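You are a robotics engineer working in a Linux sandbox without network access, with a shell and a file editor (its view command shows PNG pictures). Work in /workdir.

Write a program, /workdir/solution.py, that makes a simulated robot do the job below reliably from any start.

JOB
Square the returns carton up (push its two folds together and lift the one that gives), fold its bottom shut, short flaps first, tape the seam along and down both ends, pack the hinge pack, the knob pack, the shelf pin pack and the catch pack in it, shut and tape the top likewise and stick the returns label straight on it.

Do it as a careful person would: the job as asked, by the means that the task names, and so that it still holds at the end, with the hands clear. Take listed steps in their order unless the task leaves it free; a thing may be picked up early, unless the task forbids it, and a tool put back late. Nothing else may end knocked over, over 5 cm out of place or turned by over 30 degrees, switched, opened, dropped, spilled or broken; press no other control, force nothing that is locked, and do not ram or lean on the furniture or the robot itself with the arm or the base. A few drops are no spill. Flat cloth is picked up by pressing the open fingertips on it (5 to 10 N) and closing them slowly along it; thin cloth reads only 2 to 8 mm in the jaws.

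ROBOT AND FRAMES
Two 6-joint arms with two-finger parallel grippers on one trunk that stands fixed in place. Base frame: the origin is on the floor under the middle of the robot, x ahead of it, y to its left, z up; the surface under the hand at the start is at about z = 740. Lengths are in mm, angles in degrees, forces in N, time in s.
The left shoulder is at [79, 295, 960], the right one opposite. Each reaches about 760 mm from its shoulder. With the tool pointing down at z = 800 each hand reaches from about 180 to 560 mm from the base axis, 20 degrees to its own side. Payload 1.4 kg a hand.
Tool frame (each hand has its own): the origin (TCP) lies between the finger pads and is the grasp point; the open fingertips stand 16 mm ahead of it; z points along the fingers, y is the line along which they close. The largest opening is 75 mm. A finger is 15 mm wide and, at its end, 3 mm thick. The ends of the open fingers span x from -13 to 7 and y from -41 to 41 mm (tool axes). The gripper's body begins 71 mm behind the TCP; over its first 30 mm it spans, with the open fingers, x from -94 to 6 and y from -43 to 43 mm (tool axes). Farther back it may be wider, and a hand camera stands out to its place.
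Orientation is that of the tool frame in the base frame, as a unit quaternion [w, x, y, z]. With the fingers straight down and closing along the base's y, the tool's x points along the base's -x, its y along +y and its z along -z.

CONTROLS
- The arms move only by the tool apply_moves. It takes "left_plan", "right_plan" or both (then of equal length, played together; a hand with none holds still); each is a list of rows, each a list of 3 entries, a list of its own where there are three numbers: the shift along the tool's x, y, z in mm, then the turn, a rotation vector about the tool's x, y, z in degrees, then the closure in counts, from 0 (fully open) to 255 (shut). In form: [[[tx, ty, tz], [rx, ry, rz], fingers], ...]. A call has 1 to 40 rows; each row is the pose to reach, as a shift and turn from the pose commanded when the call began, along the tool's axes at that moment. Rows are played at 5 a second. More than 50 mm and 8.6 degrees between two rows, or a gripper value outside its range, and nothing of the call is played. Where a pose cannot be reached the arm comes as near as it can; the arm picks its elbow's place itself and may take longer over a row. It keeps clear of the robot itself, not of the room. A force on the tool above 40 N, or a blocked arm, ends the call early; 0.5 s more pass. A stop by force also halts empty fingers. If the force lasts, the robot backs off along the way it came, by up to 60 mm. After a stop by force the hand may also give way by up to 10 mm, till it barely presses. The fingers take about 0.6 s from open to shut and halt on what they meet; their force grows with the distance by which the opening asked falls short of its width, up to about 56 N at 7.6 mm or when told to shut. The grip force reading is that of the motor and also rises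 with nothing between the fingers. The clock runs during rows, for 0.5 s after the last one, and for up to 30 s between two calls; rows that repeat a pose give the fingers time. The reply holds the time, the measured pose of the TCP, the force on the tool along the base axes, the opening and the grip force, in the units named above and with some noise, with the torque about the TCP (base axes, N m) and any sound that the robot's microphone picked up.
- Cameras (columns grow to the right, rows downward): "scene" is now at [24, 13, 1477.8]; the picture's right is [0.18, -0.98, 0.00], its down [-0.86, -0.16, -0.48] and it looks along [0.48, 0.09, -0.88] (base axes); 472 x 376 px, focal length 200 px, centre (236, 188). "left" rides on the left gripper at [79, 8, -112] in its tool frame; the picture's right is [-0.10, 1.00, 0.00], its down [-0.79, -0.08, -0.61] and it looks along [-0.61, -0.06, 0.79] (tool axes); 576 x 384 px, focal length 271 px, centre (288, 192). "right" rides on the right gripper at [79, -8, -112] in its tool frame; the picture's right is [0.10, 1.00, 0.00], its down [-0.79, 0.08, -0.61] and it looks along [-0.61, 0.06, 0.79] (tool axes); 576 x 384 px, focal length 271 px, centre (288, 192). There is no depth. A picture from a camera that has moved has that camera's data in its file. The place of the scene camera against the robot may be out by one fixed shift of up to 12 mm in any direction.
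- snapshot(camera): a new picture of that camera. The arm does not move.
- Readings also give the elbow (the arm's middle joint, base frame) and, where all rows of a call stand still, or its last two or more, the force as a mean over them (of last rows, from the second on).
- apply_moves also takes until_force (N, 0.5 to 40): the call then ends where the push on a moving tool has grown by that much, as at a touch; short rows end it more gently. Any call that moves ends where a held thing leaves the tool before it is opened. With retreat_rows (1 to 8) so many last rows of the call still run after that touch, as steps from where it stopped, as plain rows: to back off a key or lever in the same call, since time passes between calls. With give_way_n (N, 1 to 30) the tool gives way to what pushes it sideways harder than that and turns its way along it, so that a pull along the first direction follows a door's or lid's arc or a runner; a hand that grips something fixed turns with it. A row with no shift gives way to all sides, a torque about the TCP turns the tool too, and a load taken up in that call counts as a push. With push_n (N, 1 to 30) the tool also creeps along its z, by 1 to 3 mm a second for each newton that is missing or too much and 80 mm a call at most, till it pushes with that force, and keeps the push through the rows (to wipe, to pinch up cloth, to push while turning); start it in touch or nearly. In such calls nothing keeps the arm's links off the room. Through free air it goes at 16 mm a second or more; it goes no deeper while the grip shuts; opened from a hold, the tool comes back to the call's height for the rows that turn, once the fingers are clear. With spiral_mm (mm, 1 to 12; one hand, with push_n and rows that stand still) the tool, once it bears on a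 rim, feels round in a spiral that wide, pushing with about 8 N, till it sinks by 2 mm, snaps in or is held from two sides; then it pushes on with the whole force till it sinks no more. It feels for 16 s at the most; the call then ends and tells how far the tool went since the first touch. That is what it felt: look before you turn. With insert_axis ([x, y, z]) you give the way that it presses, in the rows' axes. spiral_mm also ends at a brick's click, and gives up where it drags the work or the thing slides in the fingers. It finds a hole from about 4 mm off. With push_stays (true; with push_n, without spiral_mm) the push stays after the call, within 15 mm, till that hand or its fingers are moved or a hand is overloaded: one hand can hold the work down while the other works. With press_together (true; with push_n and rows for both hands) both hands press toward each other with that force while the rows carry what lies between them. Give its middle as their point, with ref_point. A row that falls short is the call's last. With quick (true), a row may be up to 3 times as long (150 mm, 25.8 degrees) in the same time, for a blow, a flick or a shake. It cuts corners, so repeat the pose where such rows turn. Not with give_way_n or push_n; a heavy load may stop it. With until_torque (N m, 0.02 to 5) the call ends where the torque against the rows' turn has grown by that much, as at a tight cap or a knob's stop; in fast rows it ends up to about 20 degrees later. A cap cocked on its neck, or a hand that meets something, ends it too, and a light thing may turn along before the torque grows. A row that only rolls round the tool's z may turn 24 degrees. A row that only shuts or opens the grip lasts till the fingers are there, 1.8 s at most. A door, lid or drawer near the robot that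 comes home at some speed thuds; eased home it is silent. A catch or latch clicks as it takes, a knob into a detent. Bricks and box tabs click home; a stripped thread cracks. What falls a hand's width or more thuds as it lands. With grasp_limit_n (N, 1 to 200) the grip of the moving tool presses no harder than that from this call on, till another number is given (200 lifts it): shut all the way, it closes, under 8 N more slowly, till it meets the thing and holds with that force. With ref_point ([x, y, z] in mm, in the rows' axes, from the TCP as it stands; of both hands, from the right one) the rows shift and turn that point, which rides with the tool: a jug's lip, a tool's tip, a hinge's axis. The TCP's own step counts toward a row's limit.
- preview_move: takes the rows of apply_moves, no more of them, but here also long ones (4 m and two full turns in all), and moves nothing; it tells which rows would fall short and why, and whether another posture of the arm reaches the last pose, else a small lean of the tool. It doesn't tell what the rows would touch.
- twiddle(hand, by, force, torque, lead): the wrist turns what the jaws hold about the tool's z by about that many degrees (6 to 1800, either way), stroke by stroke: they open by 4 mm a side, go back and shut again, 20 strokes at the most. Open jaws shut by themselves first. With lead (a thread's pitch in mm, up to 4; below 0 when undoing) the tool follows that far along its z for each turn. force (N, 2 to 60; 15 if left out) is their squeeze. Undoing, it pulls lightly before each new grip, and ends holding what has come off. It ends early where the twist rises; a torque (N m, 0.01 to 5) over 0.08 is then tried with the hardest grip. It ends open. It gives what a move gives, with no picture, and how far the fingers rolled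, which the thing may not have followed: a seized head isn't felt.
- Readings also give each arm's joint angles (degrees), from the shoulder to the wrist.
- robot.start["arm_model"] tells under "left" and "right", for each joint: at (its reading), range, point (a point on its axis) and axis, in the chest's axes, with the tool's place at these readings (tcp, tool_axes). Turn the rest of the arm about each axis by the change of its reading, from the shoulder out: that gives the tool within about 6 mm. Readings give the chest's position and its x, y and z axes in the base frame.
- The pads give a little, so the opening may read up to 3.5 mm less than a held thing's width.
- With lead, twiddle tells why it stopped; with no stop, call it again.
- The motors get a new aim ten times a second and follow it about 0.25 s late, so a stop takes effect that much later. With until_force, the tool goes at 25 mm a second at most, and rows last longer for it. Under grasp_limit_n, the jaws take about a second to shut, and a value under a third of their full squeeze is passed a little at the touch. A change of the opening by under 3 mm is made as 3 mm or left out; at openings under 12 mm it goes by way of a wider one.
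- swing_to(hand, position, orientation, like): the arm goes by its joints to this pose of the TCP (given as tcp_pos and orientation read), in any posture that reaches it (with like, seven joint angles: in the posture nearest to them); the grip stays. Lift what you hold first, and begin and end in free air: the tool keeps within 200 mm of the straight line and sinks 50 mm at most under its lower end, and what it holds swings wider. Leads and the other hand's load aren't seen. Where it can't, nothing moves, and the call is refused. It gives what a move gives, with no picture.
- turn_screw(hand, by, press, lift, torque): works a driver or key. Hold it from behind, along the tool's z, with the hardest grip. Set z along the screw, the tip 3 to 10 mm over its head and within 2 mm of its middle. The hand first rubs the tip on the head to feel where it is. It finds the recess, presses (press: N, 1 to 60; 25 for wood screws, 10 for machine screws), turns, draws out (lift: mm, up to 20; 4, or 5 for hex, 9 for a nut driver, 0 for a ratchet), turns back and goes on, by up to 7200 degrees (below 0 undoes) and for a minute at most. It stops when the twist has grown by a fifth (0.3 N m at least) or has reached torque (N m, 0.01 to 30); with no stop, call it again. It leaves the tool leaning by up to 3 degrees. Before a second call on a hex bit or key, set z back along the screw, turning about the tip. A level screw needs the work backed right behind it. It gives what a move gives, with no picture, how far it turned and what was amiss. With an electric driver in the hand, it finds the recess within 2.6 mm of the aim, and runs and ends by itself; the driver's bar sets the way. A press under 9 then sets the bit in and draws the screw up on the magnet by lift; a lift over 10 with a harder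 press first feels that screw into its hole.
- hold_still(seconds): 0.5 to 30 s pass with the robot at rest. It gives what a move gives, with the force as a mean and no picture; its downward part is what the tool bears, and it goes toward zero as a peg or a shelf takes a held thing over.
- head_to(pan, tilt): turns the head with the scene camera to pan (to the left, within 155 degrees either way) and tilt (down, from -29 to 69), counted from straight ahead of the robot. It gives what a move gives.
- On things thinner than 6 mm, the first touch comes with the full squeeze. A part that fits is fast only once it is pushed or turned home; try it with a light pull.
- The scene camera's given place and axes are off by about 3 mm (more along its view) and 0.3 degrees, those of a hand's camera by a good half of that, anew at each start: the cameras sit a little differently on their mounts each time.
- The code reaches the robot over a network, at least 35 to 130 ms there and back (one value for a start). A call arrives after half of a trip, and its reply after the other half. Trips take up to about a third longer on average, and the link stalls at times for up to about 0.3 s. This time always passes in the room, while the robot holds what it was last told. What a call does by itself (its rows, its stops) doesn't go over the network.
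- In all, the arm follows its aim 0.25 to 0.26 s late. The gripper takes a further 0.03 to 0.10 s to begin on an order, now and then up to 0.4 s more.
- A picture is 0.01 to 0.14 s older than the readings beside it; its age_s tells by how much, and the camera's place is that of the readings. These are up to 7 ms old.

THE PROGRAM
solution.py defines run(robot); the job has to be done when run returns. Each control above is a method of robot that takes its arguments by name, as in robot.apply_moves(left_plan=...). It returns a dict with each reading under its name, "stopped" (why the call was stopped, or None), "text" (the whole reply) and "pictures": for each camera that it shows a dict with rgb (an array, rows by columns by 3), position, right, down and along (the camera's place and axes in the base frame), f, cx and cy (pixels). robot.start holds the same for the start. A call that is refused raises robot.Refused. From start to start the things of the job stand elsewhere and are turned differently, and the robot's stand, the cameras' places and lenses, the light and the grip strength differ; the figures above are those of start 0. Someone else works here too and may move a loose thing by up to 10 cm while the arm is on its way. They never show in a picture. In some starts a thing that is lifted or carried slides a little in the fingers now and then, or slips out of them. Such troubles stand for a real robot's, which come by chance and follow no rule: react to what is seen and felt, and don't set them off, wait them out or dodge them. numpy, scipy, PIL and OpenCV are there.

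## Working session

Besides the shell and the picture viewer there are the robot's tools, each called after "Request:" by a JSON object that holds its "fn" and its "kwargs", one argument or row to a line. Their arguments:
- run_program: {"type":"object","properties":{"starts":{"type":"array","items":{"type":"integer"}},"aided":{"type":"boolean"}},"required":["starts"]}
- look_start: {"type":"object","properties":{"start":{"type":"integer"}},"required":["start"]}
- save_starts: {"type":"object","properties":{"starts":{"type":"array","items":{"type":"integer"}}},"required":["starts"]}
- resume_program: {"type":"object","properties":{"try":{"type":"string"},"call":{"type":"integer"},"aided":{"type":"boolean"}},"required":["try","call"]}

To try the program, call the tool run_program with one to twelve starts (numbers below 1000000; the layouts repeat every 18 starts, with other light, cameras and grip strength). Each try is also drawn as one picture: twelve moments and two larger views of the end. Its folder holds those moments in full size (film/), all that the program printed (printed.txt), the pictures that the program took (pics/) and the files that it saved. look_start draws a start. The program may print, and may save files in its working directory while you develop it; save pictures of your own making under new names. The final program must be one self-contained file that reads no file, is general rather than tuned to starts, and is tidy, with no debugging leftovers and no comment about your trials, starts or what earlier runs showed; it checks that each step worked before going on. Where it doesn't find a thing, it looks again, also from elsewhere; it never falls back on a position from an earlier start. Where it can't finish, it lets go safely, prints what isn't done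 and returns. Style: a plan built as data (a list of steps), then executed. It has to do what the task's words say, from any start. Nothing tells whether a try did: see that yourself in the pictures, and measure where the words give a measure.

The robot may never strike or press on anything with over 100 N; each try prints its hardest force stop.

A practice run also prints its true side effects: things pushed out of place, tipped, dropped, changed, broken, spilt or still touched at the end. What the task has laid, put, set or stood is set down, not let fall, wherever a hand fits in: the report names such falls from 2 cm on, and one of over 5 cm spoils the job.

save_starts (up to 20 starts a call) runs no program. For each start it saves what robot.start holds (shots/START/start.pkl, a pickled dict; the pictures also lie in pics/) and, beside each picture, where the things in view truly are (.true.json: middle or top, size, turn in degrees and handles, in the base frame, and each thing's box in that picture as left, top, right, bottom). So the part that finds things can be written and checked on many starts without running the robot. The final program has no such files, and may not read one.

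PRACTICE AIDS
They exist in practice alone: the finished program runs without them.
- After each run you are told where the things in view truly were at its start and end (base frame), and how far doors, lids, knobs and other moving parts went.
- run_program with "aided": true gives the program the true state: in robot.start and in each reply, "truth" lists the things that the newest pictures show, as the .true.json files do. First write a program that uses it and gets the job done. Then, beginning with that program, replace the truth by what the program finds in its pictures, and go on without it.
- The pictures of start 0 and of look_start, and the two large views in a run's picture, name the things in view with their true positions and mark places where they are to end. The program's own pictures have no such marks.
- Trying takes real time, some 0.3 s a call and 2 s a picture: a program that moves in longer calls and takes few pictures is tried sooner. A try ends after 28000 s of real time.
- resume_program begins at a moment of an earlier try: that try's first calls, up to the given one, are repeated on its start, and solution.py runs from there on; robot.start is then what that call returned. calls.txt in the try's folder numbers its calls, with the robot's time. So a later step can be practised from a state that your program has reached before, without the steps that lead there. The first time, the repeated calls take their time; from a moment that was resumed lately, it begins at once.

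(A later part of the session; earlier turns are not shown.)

```bash
cd /workdir; cat src/a_geo.py src/b_arm.py src/c_rig.py
```

```text
import copy
import functools
import itertools
import math
import re

import cv2
import numpy as np
from scipy import ndimage, optimize, spatial
from scipy.spatial.transform import Rotation

X, Y, Z = np.eye(3)
HANDS = ("left", "right")


class Failure(Exception):
    """A step did not work."""


class Moved(Failure):
    """A thing is not where the step was planned for."""


# ---------------------------------------------------------------- geometry

def vec(*a):
    return np.array(a, float)


def norm(v):
    return np.linalg.norm(v, axis=-1)


def unit(v):
    v = np.asarray(v, float)
    return v / norm(v)[..., None]


def sind(a):
    return np.sin(np.radians(a))


def cosd(a):
    return np.cos(np.radians(a))


def atan2d(y, x):
    return np.degrees(np.arctan2(y, x))


def wrap(a, period=360.0):
    return (a + period / 2) % period - period / 2


def heading(v):
    return atan2d(v[..., 1], v[..., 0])


def line(a, b, count):
    return np.linspace(np.array(a, float), np.array(b, float), count)


def grid(*ranges):
    """All combinations of the values, as one array for each range."""
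    return np.array(list(itertools.product(*ranges)), float).T


def rot(axis, deg):
    x, y, z = unit(axis)
    k = np.array([[0, -z, y], [z, 0, -x], [-y, x, 0]])
    a = np.radians(np.asarray(deg, float))[..., None, None]
    return np.eye(3) + np.sin(a) * k + (1 - np.cos(a)) * (k @ k)


def spin(R, v):
    return (R @ np.asarray(v, float)[..., None])[..., 0]


def rotvec(R):
    return np.degrees(Rotation.from_matrix(R).as_rotvec())


def from_rotvec(v):
    return Rotation.from_rotvec(np.radians(v)).as_matrix()


def axes(z, y):
    """The frame with this z axis whose y axis is nearest to y."""
    z = unit(z)
    x = unit(np.cross(y, z))
    return np.stack(np.broadcast_arrays(x, np.cross(z, x), z), axis=-1)


class Pose:
    """A rigid placement, or an array of them."""

    def __init__(self, p=(0, 0, 0), R=np.eye(3)):
        self.p, self.R = np.array(p, float), np.array(R, float)

    def __matmul__(self, other):
        if isinstance(other, Pose):
            return Pose(self @ other.p, self.R @ other.R)
        if self.R.ndim == 2:
            return np.asarray(other, float) @ self.R.T + self.p
        return spin(self.R, other) + self.p

    def __add__(self, shift):
        return Pose(self.p + shift, self.R)

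    def __sub__(self, shift):
        return Pose(self.p - shift, self.R)

    def __getitem__(self, index):
        shape = np.broadcast_shapes(self.p.shape[:-1], self.R.shape[:-2])
        return Pose(np.broadcast_to(self.p, shape + (3,))[index], np.broadcast_to(self.R, shape + (3, 3))[index])

    @property
    def yaw(self):
        return heading(self.R[..., 0])

    def inv(self):
        back = np.swapaxes(self.R, -1, -2)
        return Pose(-spin(back, self.p), back)

    def turned(self, axis, deg, about):
        R = rot(axis, deg)
        return Pose(about + spin(R, self.p - about), R @ self.R)

    def toward(self, other, part, point=(0, 0, 0)):
        """Part of the way to the other pose; the given point of the frame goes straight."""
        R = self.R @ from_rotvec(rotvec(self.R.T @ other.R) * part)
        return placed(point, (self @ point) * (1 - part) + (other @ point) * part, R)

    def distance(self, other):
        return norm(self.p - other.p), norm(rotvec(self.R.T @ other.R))


def placed(point, where, R):
    """The pose with orientation R that has its own point at where."""
    return Pose(np.asarray(where, float) - spin(R, point), R)


def level(x, y, z, yaw):
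    return Pose(np.stack(np.broadcast_arrays(x, y, z), axis=-1), rot(Z, yaw))


def dots(points):
    """The points as balls without a radius."""
    return np.concatenate([points, 0 * points[..., :1]], axis=-1)


def carried(pose, balls):
    """Balls (x, y, z, radius) that are given in the frame of the pose, or of each of many."""
    points = balls[:, :3] @ np.swapaxes(pose.R, -1, -2) + pose.p[..., None, :]
    return np.concatenate([points, np.broadcast_to(balls[:, 3:], points.shape[:-1] + (1,))], axis=-1)


class Block:
    """An oriented box. With more than four sides it looks like the cylinder along z that fits in it."""

    def __init__(self, pose, size, sides=4):
        self.pose, self.half, self.sides = pose, np.array(size, float) / 2, sides

    def at(self, frame):
        return Block(frame @ self.pose, 2 * self.half, self.sides)

    def gaps(self, balls):
        d = np.abs(self.pose.inv() @ balls[..., :3]) - self.half
        return norm(np.maximum(d, 0)) + np.minimum(d.max(axis=-1), 0) - balls[..., 3]

    def balls(self, spacing=25.0):
        """Points that fill the box, in the frame that its pose is given in."""
        return dots(self.pose @ grid(*[np.linspace(-h, h, 1 + math.ceil(2 * h / spacing)) for h in self.half]).T)


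DOWN = axes(-Z, Y)
from a_geo import *


# ---------------------------------------------------------------- the arms

TIP = vec(-1, 0, 16)


def finger_outline():
    """Points on the edges of one finger, whose pad lies in the plane y = 0."""
    levels = [(16, -8, 7, 3), (0, -25, 8, 7), (-20, -45, 9, 14), (-35, -66, 10, 22), (-48, -95, 10, 30),
              (-66, -95, 10, 30)]
    points = []
    for a, b in zip(levels, levels[1:]):
        for z, back, front, thick in line(a, b, 3)[:2]:
            for x in np.linspace(back, front, 2 + int((front - back) / 30)):
                points += [(x, 0, z, 0), (x, thick, z, 0)]
    return np.array(points)


FINGER = finger_outline()
GRIPPER = np.array([(x, y, -78, 8) for x in np.linspace(-86, -2, 5) for y in np.linspace(-37, 37, 4)]
                   + [(-44, 0, z, 30) for z in (-105, -125, -145, -166)] + [(-82, 0, -98, 14)]
                   + [(x, 0, -123, 5) for x in (0, 15, 30, 45, 60)], float)


class Arm:
    """Closed-form kinematics of one arm. Joint angles are in degrees; arrays of postures are allowed."""
    LOW = vec(-148, -88, 2, -88, 2, -118)
    HIGH = vec(173, 118, 175, 88, 178, 118)
    HUB, UPPER, FORE, CRANK, WRIST = 19.9, 264.1, 252.3, 13.82, 74.0
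    TOOL = vec(43.95, 0, 166.3)
    # Degrees for each N m: how far the motors give, and how far the links bend beyond the motors' readings.
    GIVE, FLEX = vec(0.29, 0.16, 0.2, 2.9, 3.8, 4.8), vec(0.05, 0.04, 0.07, 0.5, 0.8, 0.8)

    def __init__(self, hand):
        self.side = 1 if hand == "right" else -1
        self.base = Pose((60, -300 * self.side, 959.6))

    def joints(self, q):
        """Shoulder, elbow, wrist pitch joint and wrist centre."""
        out = rot(Z, self.side * q[..., 0])[..., 0]
        pitch = np.cumsum(q[..., 1:4], axis=-1) - (0, self.CRANK, 0)
        points = [out * self.HUB]
        for k, length in enumerate((self.UPPER, self.FORE, self.WRIST)):
            points.append(points[-1] + length * (out * sind(pitch[..., k, None]) + Z * cosd(pitch[..., k, None])))
        return [self.base @ point for point in points]

    def forward(self, q):
        s = self.side
        R = (self.base.R @ rot(Z, s * q[..., 0]) @ rot(Y, q[..., 1:4].sum(-1) - 180) @ rot(X, s * (90 - q[..., 4]))
             @ DOWN @ rot(Z, s * q[..., 5]))
        return Pose(self.joints(q)[3] + R @ self.TOOL, R)

    def inverse(self, pose):
        """Joint angles for the pose, and the degrees left to the nearest joint stop."""
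        s, pose = self.side, self.base.inv() @ pose
        w = pose.p - pose.R @ self.TOOL
        swing = heading(w)
        R = rot(Z, -swing) @ pose.R
        yaw = np.degrees(np.arcsin(np.clip(R[..., 1, 2], -1, 1)))
        pitch = atan2d(R[..., 0, 2], R[..., 2, 2]) % 360
        r = norm(w[..., :2]) - self.HUB - self.WRIST * sind(pitch)
        z = w[..., 2] - self.WRIST * cosd(pitch)
        c = (r * r + z * z - self.UPPER ** 2 - self.FORE ** 2) / (2 * self.UPPER * self.FORE)
        bend = np.degrees(np.arccos(np.clip(c, -1, 1)))
        upper = atan2d(r, z) - atan2d(self.FORE * sind(bend), self.UPPER + self.FORE * cosd(bend))
        elbow = bend + self.CRANK
        q = np.stack([s * swing, upper, elbow, pitch - upper - elbow, 90 - s * yaw,
                      s * atan2d(R[..., 1, 0], R[..., 1, 1])], axis=-1)
        return q, self.room(q) - 200 * np.maximum(0, c - 1)

    def room(self, q):
        return np.minimum(np.minimum(q - self.LOW, self.HIGH - q).min(axis=-1), q[..., 2] - self.CRANK - 15)

    def jacobian(self, q, point):
        """Shift of the point (rows 0 to 2) and turn (rows 3 to 5) for a radian of each joint."""
        s = self.side
        shoulder, elbow, wrist, centre = self.joints(q)
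        swing = rot(Z, s * q[0])
        pitch = swing @ Y
        yaw = -s * swing @ rot(Y, q[1] + q[2] + q[3] - 180) @ X
        turns = np.array([s * Z, pitch, pitch, pitch, yaw, s * self.forward(q).R[:, 2]])
        pivots = np.array([self.base.p, shoulder, elbow, wrist, centre, centre])
        return np.vstack([np.cross(turns, point - pivots).T, turns.T])

    def torque(self, q, point, force):
        return self.jacobian(q, point)[:3].T @ force / 1000

    def sag(self, q):
        """How far the links bend under their own weight."""
        _, elbow, wrist, centre = self.joints(q)
        weights = ((12, elbow, 2), (9, wrist, 3), (4, centre, 4), (9, self.forward(q) @ (-37, 0, -111), 6))
        return self.FLEX * sum(self.torque(q, at, -weight * Z) * (np.arange(6) < k) for weight, at, k in weights)

    def tool_outline(self, gap):
        finger = FINGER + (0, gap / 2, 0, 0)
        return np.vstack([finger, finger * (1, -1, 1, 1), GRIPPER, [(82, -8 * self.side, -120, 17)]])

    def parts(self, q, gap):
        """The arm and its fingers, as sets of balls whose hulls cover them."""
        finger = FINGER + (0, gap / 2, 0, 0)
        rack = np.array([(x, y, -56, 2) for x in (-90, 12) for y in (-gap / 2 - 33, gap / 2 + 33)])
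        parts = [finger, finger * (1, -1, 1, 1), rack, *np.split(self.tool_outline(gap)[2 * len(finger):], (20, 25))]
        return [carried(self.forward(q), part) for part in parts] + np.split(self.outline(q, finger[:0]), (4, 11))

    def outline(self, q, tool):
        """Balls that cover the arm's links, after those that ride with the tool."""
        shoulder, elbow, wrist, centre = self.joints(q)
        back = np.cross(rot(Z, self.side * q[..., 0])[..., 1], centre - wrist) / -self.WRIST
        points = np.concatenate([line(shoulder, elbow, 6)[2:], line(elbow, wrist, 8)[1:],
                                 line(wrist + 30 * back, centre + 65 * back, 3), [centre + 35 * back]])
        points = np.moveaxis(points, 0, -2)
        radii = np.broadcast_to(np.r_[[45] * 4, np.linspace(72, 45, 7), [34] * 3, 30], points.shape[:-1])
        links = np.concatenate([points, radii[..., None]], axis=-1)
        return np.concatenate([carried(self.forward(q), tool), links], axis=-2)
from b_arm import *


# ---------------------------------------------------------------- moving the hands

class Way:
    """A waypoint: tool pose, finger gap, and a force to exert at a point of the tool."""

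    def __init__(self, pose=None, gap=None, push=(0, 0, 0), at=(0, 0, 0)):
        self.pose, self.gap = pose, gap
        self.push, self.at = np.array(push, float), np.array(at, float)

    def within(self, frame):
        return Way(frame @ self.pose, self.gap, frame.R @ self.push, self.at)


class Hand:
    """One arm's readings and command, and what it holds. arm is the true one, nominal is what the readings assume."""

    def __init__(self, name, reading):
        self.name = name
        self.arm, self.nominal = Arm(name), Arm(name)
        self.arm.base = self.nominal.base.turned(Y, -0.9, vec(0, 0, 960)) - 1.2 * Z
        self.offset = np.zeros(6)
        self.let_go()
        self.update(reading)
        self.sent = self.nominal.forward(self.q)
        self.aim = Way(self.sent, self.gap)
        self.aim.pose = self.pose()

    def hold(self, thing, grip):
        """Notes that the thing rides with the tool, whose pose in the thing's frame is grip."""
        self.thing, self.grip, self.held = thing, grip, thing.at(grip.inv()).balls()
        self.weight, self.weight_at = thing.weight, grip.inv() @ thing.balance

    def let_go(self):
        self.thing, self.held, self.weight, self.weight_at = None, np.zeros((0, 4)), 0.0, np.zeros(3)

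    def update(self, reading):
        self.q = np.delete(np.array(reading[self.name + "_joint angles"], float), 2)
        self.gap = reading[self.name + "_finger_gap"]
        self.squeeze = reading[self.name + "_finger_force"]
        self.force = np.array(reading[self.name + "_contact_force"], float)

    def load(self, q, way):
        """The joint torques that it takes to carry the held thing and to push as the waypoint says."""
        return (self.arm.torque(q, way.pose @ way.at, way.push)
                + self.arm.torque(q, way.pose @ self.weight_at, Z * self.weight))

    def posture(self):
        """The links' true angles."""
        q = self.q + self.offset
        return q + self.arm.sag(q) - Arm.FLEX * self.load(q, self.aim)

    def pose(self):
        return self.arm.forward(self.posture())

    def tool(self, gap=None, touching=False):
        """Balls round the tool and its load. For work by touch, the fingertips may come closer."""
        balls = self.arm.tool_outline(self.gap if gap is None else gap)
        if touching:
            balls[:, 3] -= np.maximum(0, 16 - 0.3 * (TIP[2] - balls[:, 2]))
        return np.vstack([balls, self.held])

    def outline(self, pose=None, gap=None):
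        q = self.posture() if pose is None else self.arm.inverse(pose)[0]
        return self.arm.outline(q, self.tool(gap))

    def command(self, way):
        """The pose that the motors have to aim at for the waypoint, with the push and the load's sag."""
        q = self.arm.inverse(way.pose)[0]
        aim = q - self.offset - self.arm.sag(q) + (Arm.GIVE + Arm.FLEX) * self.load(q, way)
        return self.nominal.forward(np.clip(aim, Arm.LOW + 0.5, Arm.HIGH - 0.5))


class Rig:
    """Moves the hands through true poses, allowing for joint offsets and soft joints."""

    def __init__(self, robot):
        self.robot = robot
        self.reading = robot.start
        self.left, self.right = self.hands = [Hand(name, robot.start) for name in HANDS]
        self.lenses = {camera: np.zeros(6) for camera in HANDS + ("scene",)}
        self.tints = {camera: np.zeros(3) for camera in self.lenses}

    def take(self, reading):
        self.reading = reading
        for hand in self.hands:
            hand.update(reading)
            if hand.thing:
                hand.thing.pose = hand.pose() @ hand.grip.inv()
        return reading

    def other(self, hand):
        return self.right if hand is self.left else self.left

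    def go(self, hand, *ways, **options):
        self.move({hand: ways}, **options)

    def move(self, paths, step=30.0, turn=7.0, rest=0, **options):
        """Plays one list of waypoints for each hand given, all equally long."""
        last = {hand: hand.aim for hand in paths}
        rows = {hand: [] for hand in paths}
        for stage in zip(*paths.values()):
            goal, count = {}, 1
            for hand, way in zip(paths, stage):
                a, way = last[hand], way if isinstance(way, Way) else Way(way)
                at = way.at if way.at.any() or not a.push.any() else a.at
                goal[hand] = b = Way(a.pose if way.pose is None else way.pose,
                                     a.gap if way.gap is None else way.gap, way.push, at)
                shift, angle = a.pose.distance(b.pose)
                shift = max(shift, norm(a.pose @ at - b.pose @ at)) + 2.5 * norm(b.push - a.push)
                count = max(count, math.ceil(shift / step - 1e-6), math.ceil(angle / turn - 1e-6))
            for hand in paths:
                a, b = last[hand], goal[hand]
                rows[hand] += [Way(a.pose.toward(b.pose, part, b.at), b.gap, a.push + (b.push - a.push) * part, b.at)
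                               for part in np.arange(1, count + 1) / count]
            last = goal
        self.play({hand: ways + ways[-1:] * rest for hand, ways in rows.items()}, options)

    def play(self, rows, options):
        queue, before = [], {hand: hand.sent for hand in rows}
        for ways in zip(*rows.values()):
            poses = {hand: hand.command(way) for hand, way in zip(rows, ways)}
            sizes = [before[hand].distance(poses[hand]) for hand in rows]
            count = max(1, max(math.ceil(max(shift / 48, angle / 8.3)) for shift, angle in sizes))
            queue += [{hand: (before[hand].toward(poses[hand], k / count), way) for hand, way in zip(rows, ways)}
                      for k in range(1, count + 1)]
            before = poses
        while queue:
            count = 1
            while count < min(40, len(queue)) and all(
                    hand.sent.distance(queue[count][hand][0])[1] < 160 for hand in rows):
                count += 1
            part, queue = queue[:count], queue[count:]
            plans = {}
            for hand in rows:
                steps = [(hand.sent.inv() @ row[hand][0], row[hand][1].gap) for row in part]
                plans[hand.name + "_plan"] = [[pose.p.tolist(), rotvec(pose.R).tolist(), 255 * max(0, 1 - gap / 75)]
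                                              for pose, gap in steps]
            self.take(self.robot.apply_moves(**plans, **options))
            if self.reading["stopped"] or "out of reach" in self.reading["text"]:
                self.halted(part)
                raise Failure("a move was cut short: " + (self.reading["stopped"] or "out of reach"))
            for hand in rows:
                hand.sent, hand.aim = part[-1][hand]

    def halted(self, rows):
        """After a stop the command is the measured pose, or lies on the path as far as the tool got."""
        text = self.reading["stopped"] or self.reading["text"]
        found = re.search(r"row (\d+)", text)
        rows = rows[:int(found.group(1))] if found else rows
        for hand in rows[0]:
            now = hand.nominal.forward(hand.q)
            path = [(hand.sent, hand.aim)] + [row[hand] for row in rows]
            tries = [(a[0].toward(b[0], part), a[1], b[1], part)
                     for a, b in list(zip(path, path[1:]))[-6:] for part in np.linspace(0, 1, 11)]
            sent, a, b, part = min(tries, key=lambda t: np.dot(t[0].distance(now), (1, 2)))
            hand.sent, hand.aim = sent, Way(a.pose.toward(b.pose, part), b.gap, b.push, b.at)
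            if "now the measured" in text:
                hand.sent, hand.aim = now, Way(hand.pose(), b.gap)
```

```bash
cd /workdir; cat src/d_things.py src/e_plan.py
```

```text
from c_rig import *


# ---------------------------------------------------------------- the things of the job

TABLE = 740.0
TRUNK = [Block(Pose((30, 0, 885)), (250, 810, 30)), Block(Pose((15, 5, 1200)), (100, 100, 640))]


def box(middle, size, sides=4):
    return Block(Pose(middle), size, sides)


class Thing:
    """Something on the table. In its own frame, the blocks parts cover it, and the edges of the blocks shown are
    those that pictures show. It has its colour about its point mark, and its looks may be turned by up to turn."""
    parts = shown = colour = None
    mark, turn, weight, balance = np.zeros(3), 180, 0.0, np.zeros(3)
    spread, sure = (8, 8, 6), 0.68

    def __init__(self, name, pose):
        self.name, self.pose = name, pose

    def at(self, pose):
        twin = copy.copy(self)
        twin.pose = pose
        return twin

    def changed(self, x):
        return self.at(self.pose.turned(Z, x[2], self.pose.p) + (x[0], x[1], 0))

    def blocks(self):
        return [block.at(self.pose) for block in self.parts]

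    def looks(self):
        return [block.at(self.pose) for block in self.shown] if self.shown else self.blocks()

    def balls(self, spacing=25.0):
        return np.vstack([block.balls(spacing) for block in self.blocks()])


class Table(Thing):
    """The table, and the wall along its left edge."""
    parts = [box((0, 0, -50), (900, 2000, 100)), box((0, 720, 300), (1400, 100, 1200))]
    shown, turn = [box((0, 0, -12), (700, 1300, 24))], 3


class Leaflet(Thing):
    shown = [Block(Pose((0, -20, 2), rot(X, -30)), (420, 3, 300))]
    parts = shown + [box((0, 30, 0), (420, 60, 130))]
    colour, turn = (0.28, -0.19, -0.23), 45


class Feeder(Thing):
    LABEL = box((0, -26.5, 38), (76, 114, 0.4))
    parts = [box((0, 3.5, -0.5), (119, 107, 73)), LABEL]
    colour = (-0.47, -0.25, -0.32)


class Pack(Thing):
    turn, squeeze = 90, 22

    def __init__(self, name, size, colour):
        super().__init__(name, Pose(Z * (TABLE + size[2] / 2)))
        self.size, self.width, self.colour, self.parts = vec(*size), size[1], colour, [box((0, 0, 0), size)]


class Gun(Thing):
    """x runs from the handle to the roller, and z is up while the gun lies on its side plate."""
    ROLLER = vec(141, -50.5, 0)
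    weight, balance, width, squeeze = 5.0, vec(10, -5, 0), 22, 200
    parts = [box((-90, -18.5, 0), (129, 22, 34)), box((36, 9, 0), (109, 72, 58)), box((36, 9, 0), (72, 109, 58)),
             box((108, -22, 0), (36, 50, 58)), box((141, -45, 0), (24, 35, 58))]
    shown = [box((36.5, 9, 1.3), (107, 107, 47.5), 24), box((36.5, 9, 25.3), (72, 72, 0.4), 18),
             box((140.5, -51, 1.5), (24, 24, 51), 10), Block(Pose((-93.5, -18.5, 0), rot(Y, 90)), (33, 22, 121), 8)]
    colour, mark = (-0.1, 0.55, -0.21), vec(36, 9, 25)


class Carton(Thing):
    """x runs along the seam, z toward the upper end; the origin is midway between the walls.

    lean is the angle by which it is out of square, with the wall at +y shifted toward +x.
    angles holds how far each flap (end, kind, side) is folded in."""
    FLAP, SPAN = 81.0, (150, 216)
    SHORT, LONG = 0, 1
    spread, sure = (8, 8, 5), 0.5

    def __init__(self, name):
        super().__init__(name, Pose(Z * (TABLE + 6.5), rot(X, 90)))
        self.lean = 88.0
        self.angles = {key: 0.0 for key in itertools.product((1, -1), (self.SHORT, self.LONG), (1, -1))}

    def at(self, pose):
        twin = super().at(pose)
        twin.angles = dict(self.angles)
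        return twin

    def changed(self, x):
        """After x, y and the turn may come changes of the height, the lean and the upper flaps' angles."""
        twin, (rise, lean, *flaps) = super().changed(x), np.r_[x[3:], np.zeros(9 - len(x))]
        twin.lean += lean
        lying, u = abs(self.pose.R[2, 1]), self.pose.R[:, 0]
        twin.pose += Z * rise + lying * 80 * (Z * (cosd(twin.lean) - cosd(self.lean)) + u * (sind(twin.lean) - sind(self.lean)))
        for key, angle in zip(self.angles, flaps):
            twin.angles[key] += angle
        return twin

    def wall(self, kind, side):
        """A wall's frame: the origin is in its middle, x is the carton's z, z its outward normal."""
        slanted = rot(Z, -self.lean)
        out = side * (slanted @ X, Y)[kind]
        middle = side * (110 * X, slanted @ Y * 80)[kind] + 2 * out
        return self.pose @ Pose(middle, np.column_stack([Z, np.cross(out, Z), out]))

    def flap(self, end, kind, side, angle=None):
        """A flap's frame: the origin is mid-hinge, x runs out along it, z is its outward normal."""
        angle = self.angles[end, kind, side] if angle is None else angle
        return self.wall(kind, side) @ Pose(X * end * (49, 53)[kind], rot(Z, 90 - 90 * end) @ rot(Y, angle))

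    def fold(self, kind, angle, end=1):
        self.angles.update({(end, kind, side): angle for side in (1, -1)})

    def flip(self):
        """Counts the other end as the upper one."""
        self.pose = self.pose @ Pose(R=rot(X, 180))
        self.angles = {(end, kind, side): self.angles[-end, kind, side * (1 - 2 * kind)] for end, kind, side in self.angles}

    def blocks(self, *without):
        walls = [Block(self.wall(kind, side), ((98, 164, 4), (106, 224, 4))[kind])
                 for kind in (self.SHORT, self.LONG) for side in (1, -1)]
        return walls + [Block(self.flap(*key) @ Pose(X * self.FLAP / 2), (self.FLAP, self.SPAN[key[1]], 4))
                        for key in self.angles if key not in without]
from d_things import *


# ---------------------------------------------------------------- planning

FAR = 40.0


def clearance(balls, blocks, others=None):
    """The least gap, up to FAR, between each set of balls and the blocks or other balls."""
    flat = balls.reshape(-1, 4)
    gaps = np.full(len(flat), FAR)
    low, high = flat[:, :3] - flat[:, 3:] - FAR, flat[:, :3] + flat[:, 3:] + FAR

    def near(a, b):
        return np.flatnonzero(((high > a) & (low < b)).all(axis=1))

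    for block in blocks:
        reach = np.abs(block.pose.R) @ block.half
        some = near(block.pose.p - reach, block.pose.p + reach)
        gaps[some] = np.minimum(gaps[some], block.gaps(flat[some]))
    sizes = np.digitize(others[:, 3], (3, 12, 20)) if others is not None else ()
    for part in [others[sizes == size] for size in set(sizes)]:
        some = near((part[:, :3] - part[:, 3:]).min(axis=0), (part[:, :3] + part[:, 3:]).max(axis=0))
        distance, nearest = spatial.cKDTree(part[:, :3]).query(flat[some, :3], distance_upper_bound=FAR + 90)
        gaps[some] = np.minimum(gaps[some], distance - part[nearest % len(part), 3] - flat[some, 3])
    return gaps.reshape(balls.shape[:-1]).min(axis=-1)


def strain(room, gap):
    """The cost of a posture that is short of joint room or of clearance."""
    return np.maximum(0, 18 - room) ** 2 / 8 + np.maximum(0, 16 - gap) ** 2 / 4 + 1e3 * ((room < 3) | (gap < 2))


class Stage:
    """Tool poses that would all do at one moment, with a cost for each and what is in the way then.

    The hand must also have room when it is moved by each of the shifts, and with a load that it has yet to take."""

    def __init__(self, poses, cost, blocks, gap=0.0, others=None, shifts=(), load=np.zeros((0, 4))):
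        self.poses, self.cost, self.blocks, self.gap, self.others = poses[:], cost, blocks, gap, others
        self.shifts, self.load = [np.zeros(3), *shifts], load


def choose(hand, stages, keep=250, smooth=1.0):
    """The best pose of each stage, such that the arm moves little between them, and the worst cost."""
    layers = []
    for stage in stages:
        q, room = map(np.array, zip(*[hand.arm.inverse(stage.poses + shift) for shift in stage.shifts]))
        cost = stage.cost + strain(room.min(axis=0), FAR)
        best = np.argsort(cost)[:keep * 3]
        balls = hand.arm.outline(q[:, best], hand.tool(stage.gap, touching=True))
        cost = cost[best] + strain(90, clearance(balls, stage.blocks, stage.others).min(axis=0))
        order = np.argsort(cost)[:keep]
        layers.append((best[order], q[0, best[order]], cost[order]))
    total, back = layers[0][2], []
    for (_, before, _), (_, q, cost) in zip(layers, layers[1:]):
        sums = total + smooth * ((q[:, None] - before) ** 2).sum(-1) / 100
        back.append(sums.argmin(axis=1))
        total = cost + sums.min(axis=1)
    picks = [total.argmin()]
    for links in reversed(back):
        picks.insert(0, links[picks[0]])
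    return ([stage.poses[layer[0][k]] for stage, layer, k in zip(stages, layers, picks)],
            max(layer[2][k] for layer, k in zip(layers, picks)))


def rate(hand, stages, keep=300):
    """For stages whose poses go together by their index, as with a grip that is kept: the cost of each index."""
    postures = [[hand.arm.inverse(stage.poses + shift) for shift in stage.shifts] for stage in stages]
    rooms = [np.min([room for _, room in shifted], axis=0) for shifted in postures]
    cost = sum(stage.cost for stage in stages) + strain(np.min(rooms, axis=0), FAR)
    best, gaps = np.argsort(cost)[:keep], np.zeros(len(cost))
    gaps[best] = np.min([
        clearance(hand.arm.outline(q[best], np.vstack([hand.tool(stage.gap, True), stage.load])), stage.blocks, stage.others)
        for stage, shifted in zip(stages, postures) for q, _ in shifted], axis=0)
    return cost + strain(90, gaps)


def route(hand, goal, tool, blocks, others):
    """Postures that lead from the hand's aim to the goal posture, clear of everything; None if none is found."""
    arm = hand.arm
    start = arm.inverse(hand.aim.pose)[0]
    ends = arm.outline(np.array([start, goal]), tool)
    slack = clearance(ends, blocks, others)
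    if slack[1] < 1 or arm.room(goal) < 1:
        return None

    def length(a, b):
        return np.abs((a - b) * (1.5, 1.5, 1.2, 1, 1, 0.8)).max(axis=-1) + 0.1 * norm(a - b)

    def free(q, wanted):
        balls = arm.outline(q, tool)
        moved = norm(balls[:, None, :, :3] - ends[..., :3])[..., :len(tool)].mean(axis=-1)
        need = np.minimum(wanted, (slack - 1 + 0.15 * moved).min(axis=1))
        return clearance(balls, blocks, others) >= need

    def joined(a, b, wanted):
        return free(line(a, b, 3 + int(length(a, b) / 4))[1:-1], wanted).all()

    rng = np.random.default_rng(0)
    for wanted, count in ((25, 150), (25, 500), (12, 500), (4, 500)):
        if joined(start, goal, wanted):
            return [goal]
        vias = start + (goal - start) * rng.uniform(0, 1, (count, 1))
        vias += (rng.normal(size=(count, 6)) * (20, 20, 25, 30, 25, 25) - (0, 18, 5, 0, 0, 0)) * rng.uniform(
            0.2, 1.3, (count, 1))
        vias = vias[arm.room(vias) > 8]
        vias = vias[free(vias, wanted + 10)]
        outward, inward = [], []
        for via in vias[np.argsort(length(start, vias) + length(vias, goal))][:count // 6]:
            first, second = joined(start, via, wanted), joined(via, goal, wanted)
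            if first and second:
                return [via, goal]
            outward += [via] * bool(first)
            inward += [via] * bool(second)
        pairs = sorted(itertools.product(outward, inward),
                       key=lambda p: length(start, p[0]) + length(*p) + length(p[1], goal))
        for a, b in pairs[:40]:
            if joined(a, b, wanted):
                return [a, b, goal]
    return None


class Bench(Rig):
    """The robot with what it knows of the things before it."""

    def __init__(self, robot):
        super().__init__(robot)
        self.things = []

    def blocks(self, *without):
        without += self.left.thing, self.right.thing
        return TRUNK + [block for thing in self.things if thing not in without for block in thing.blocks()]

    def plan(self, hand, stages, what, **options):
        poses, cost = choose(hand, stages, **options)
        if cost >= 1e3:
            raise Failure(f"the {hand.name} hand has no room to {what}")
        return poses

    def plan_grip(self, stages, what, hands=None):
        """The hand and its poses that suit all the stages best."""
        cost, hand = min(((rate(hand, stages), hand) for hand in hands or self.hands), key=lambda option: option[0].min())
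        if cost.min() >= 1e3:
            raise Failure(f"no hand has room to {what}")
        return hand, [stage.poses[cost.argmin()] for stage in stages]

    def travel(self, hand, pose, gap=None, rest=2, without=()):
        """Takes the hand to the pose through free air."""
        gap = hand.aim.gap if gap is None else gap
        tool = hand.tool(hand.gap if hand.thing else gap)
        postures = route(hand, hand.arm.inverse(pose)[0], tool, self.blocks(*without), self.other(hand).outline())
        if postures is None:
            raise Failure(f"no free way for the {hand.name} hand")
        ways, before = [], hand.arm.inverse(hand.aim.pose)[0]
        for q in postures:
            poses = hand.arm.forward(line(before, q, 60))
            steps = [poses[k].distance(poses[k + 1]) for k in range(59)]
            count = math.ceil(max(np.max(steps, axis=0) * 59 / (40, 8)) + 0.01)
            ways += [Way(hand.arm.forward(posture), gap) for posture in line(before, q, count + 1)[1:]]
            ways += ways[-1:] * (rest if q is postures[-1] else 1)
            before = q
        self.play({hand: ways}, {})
```

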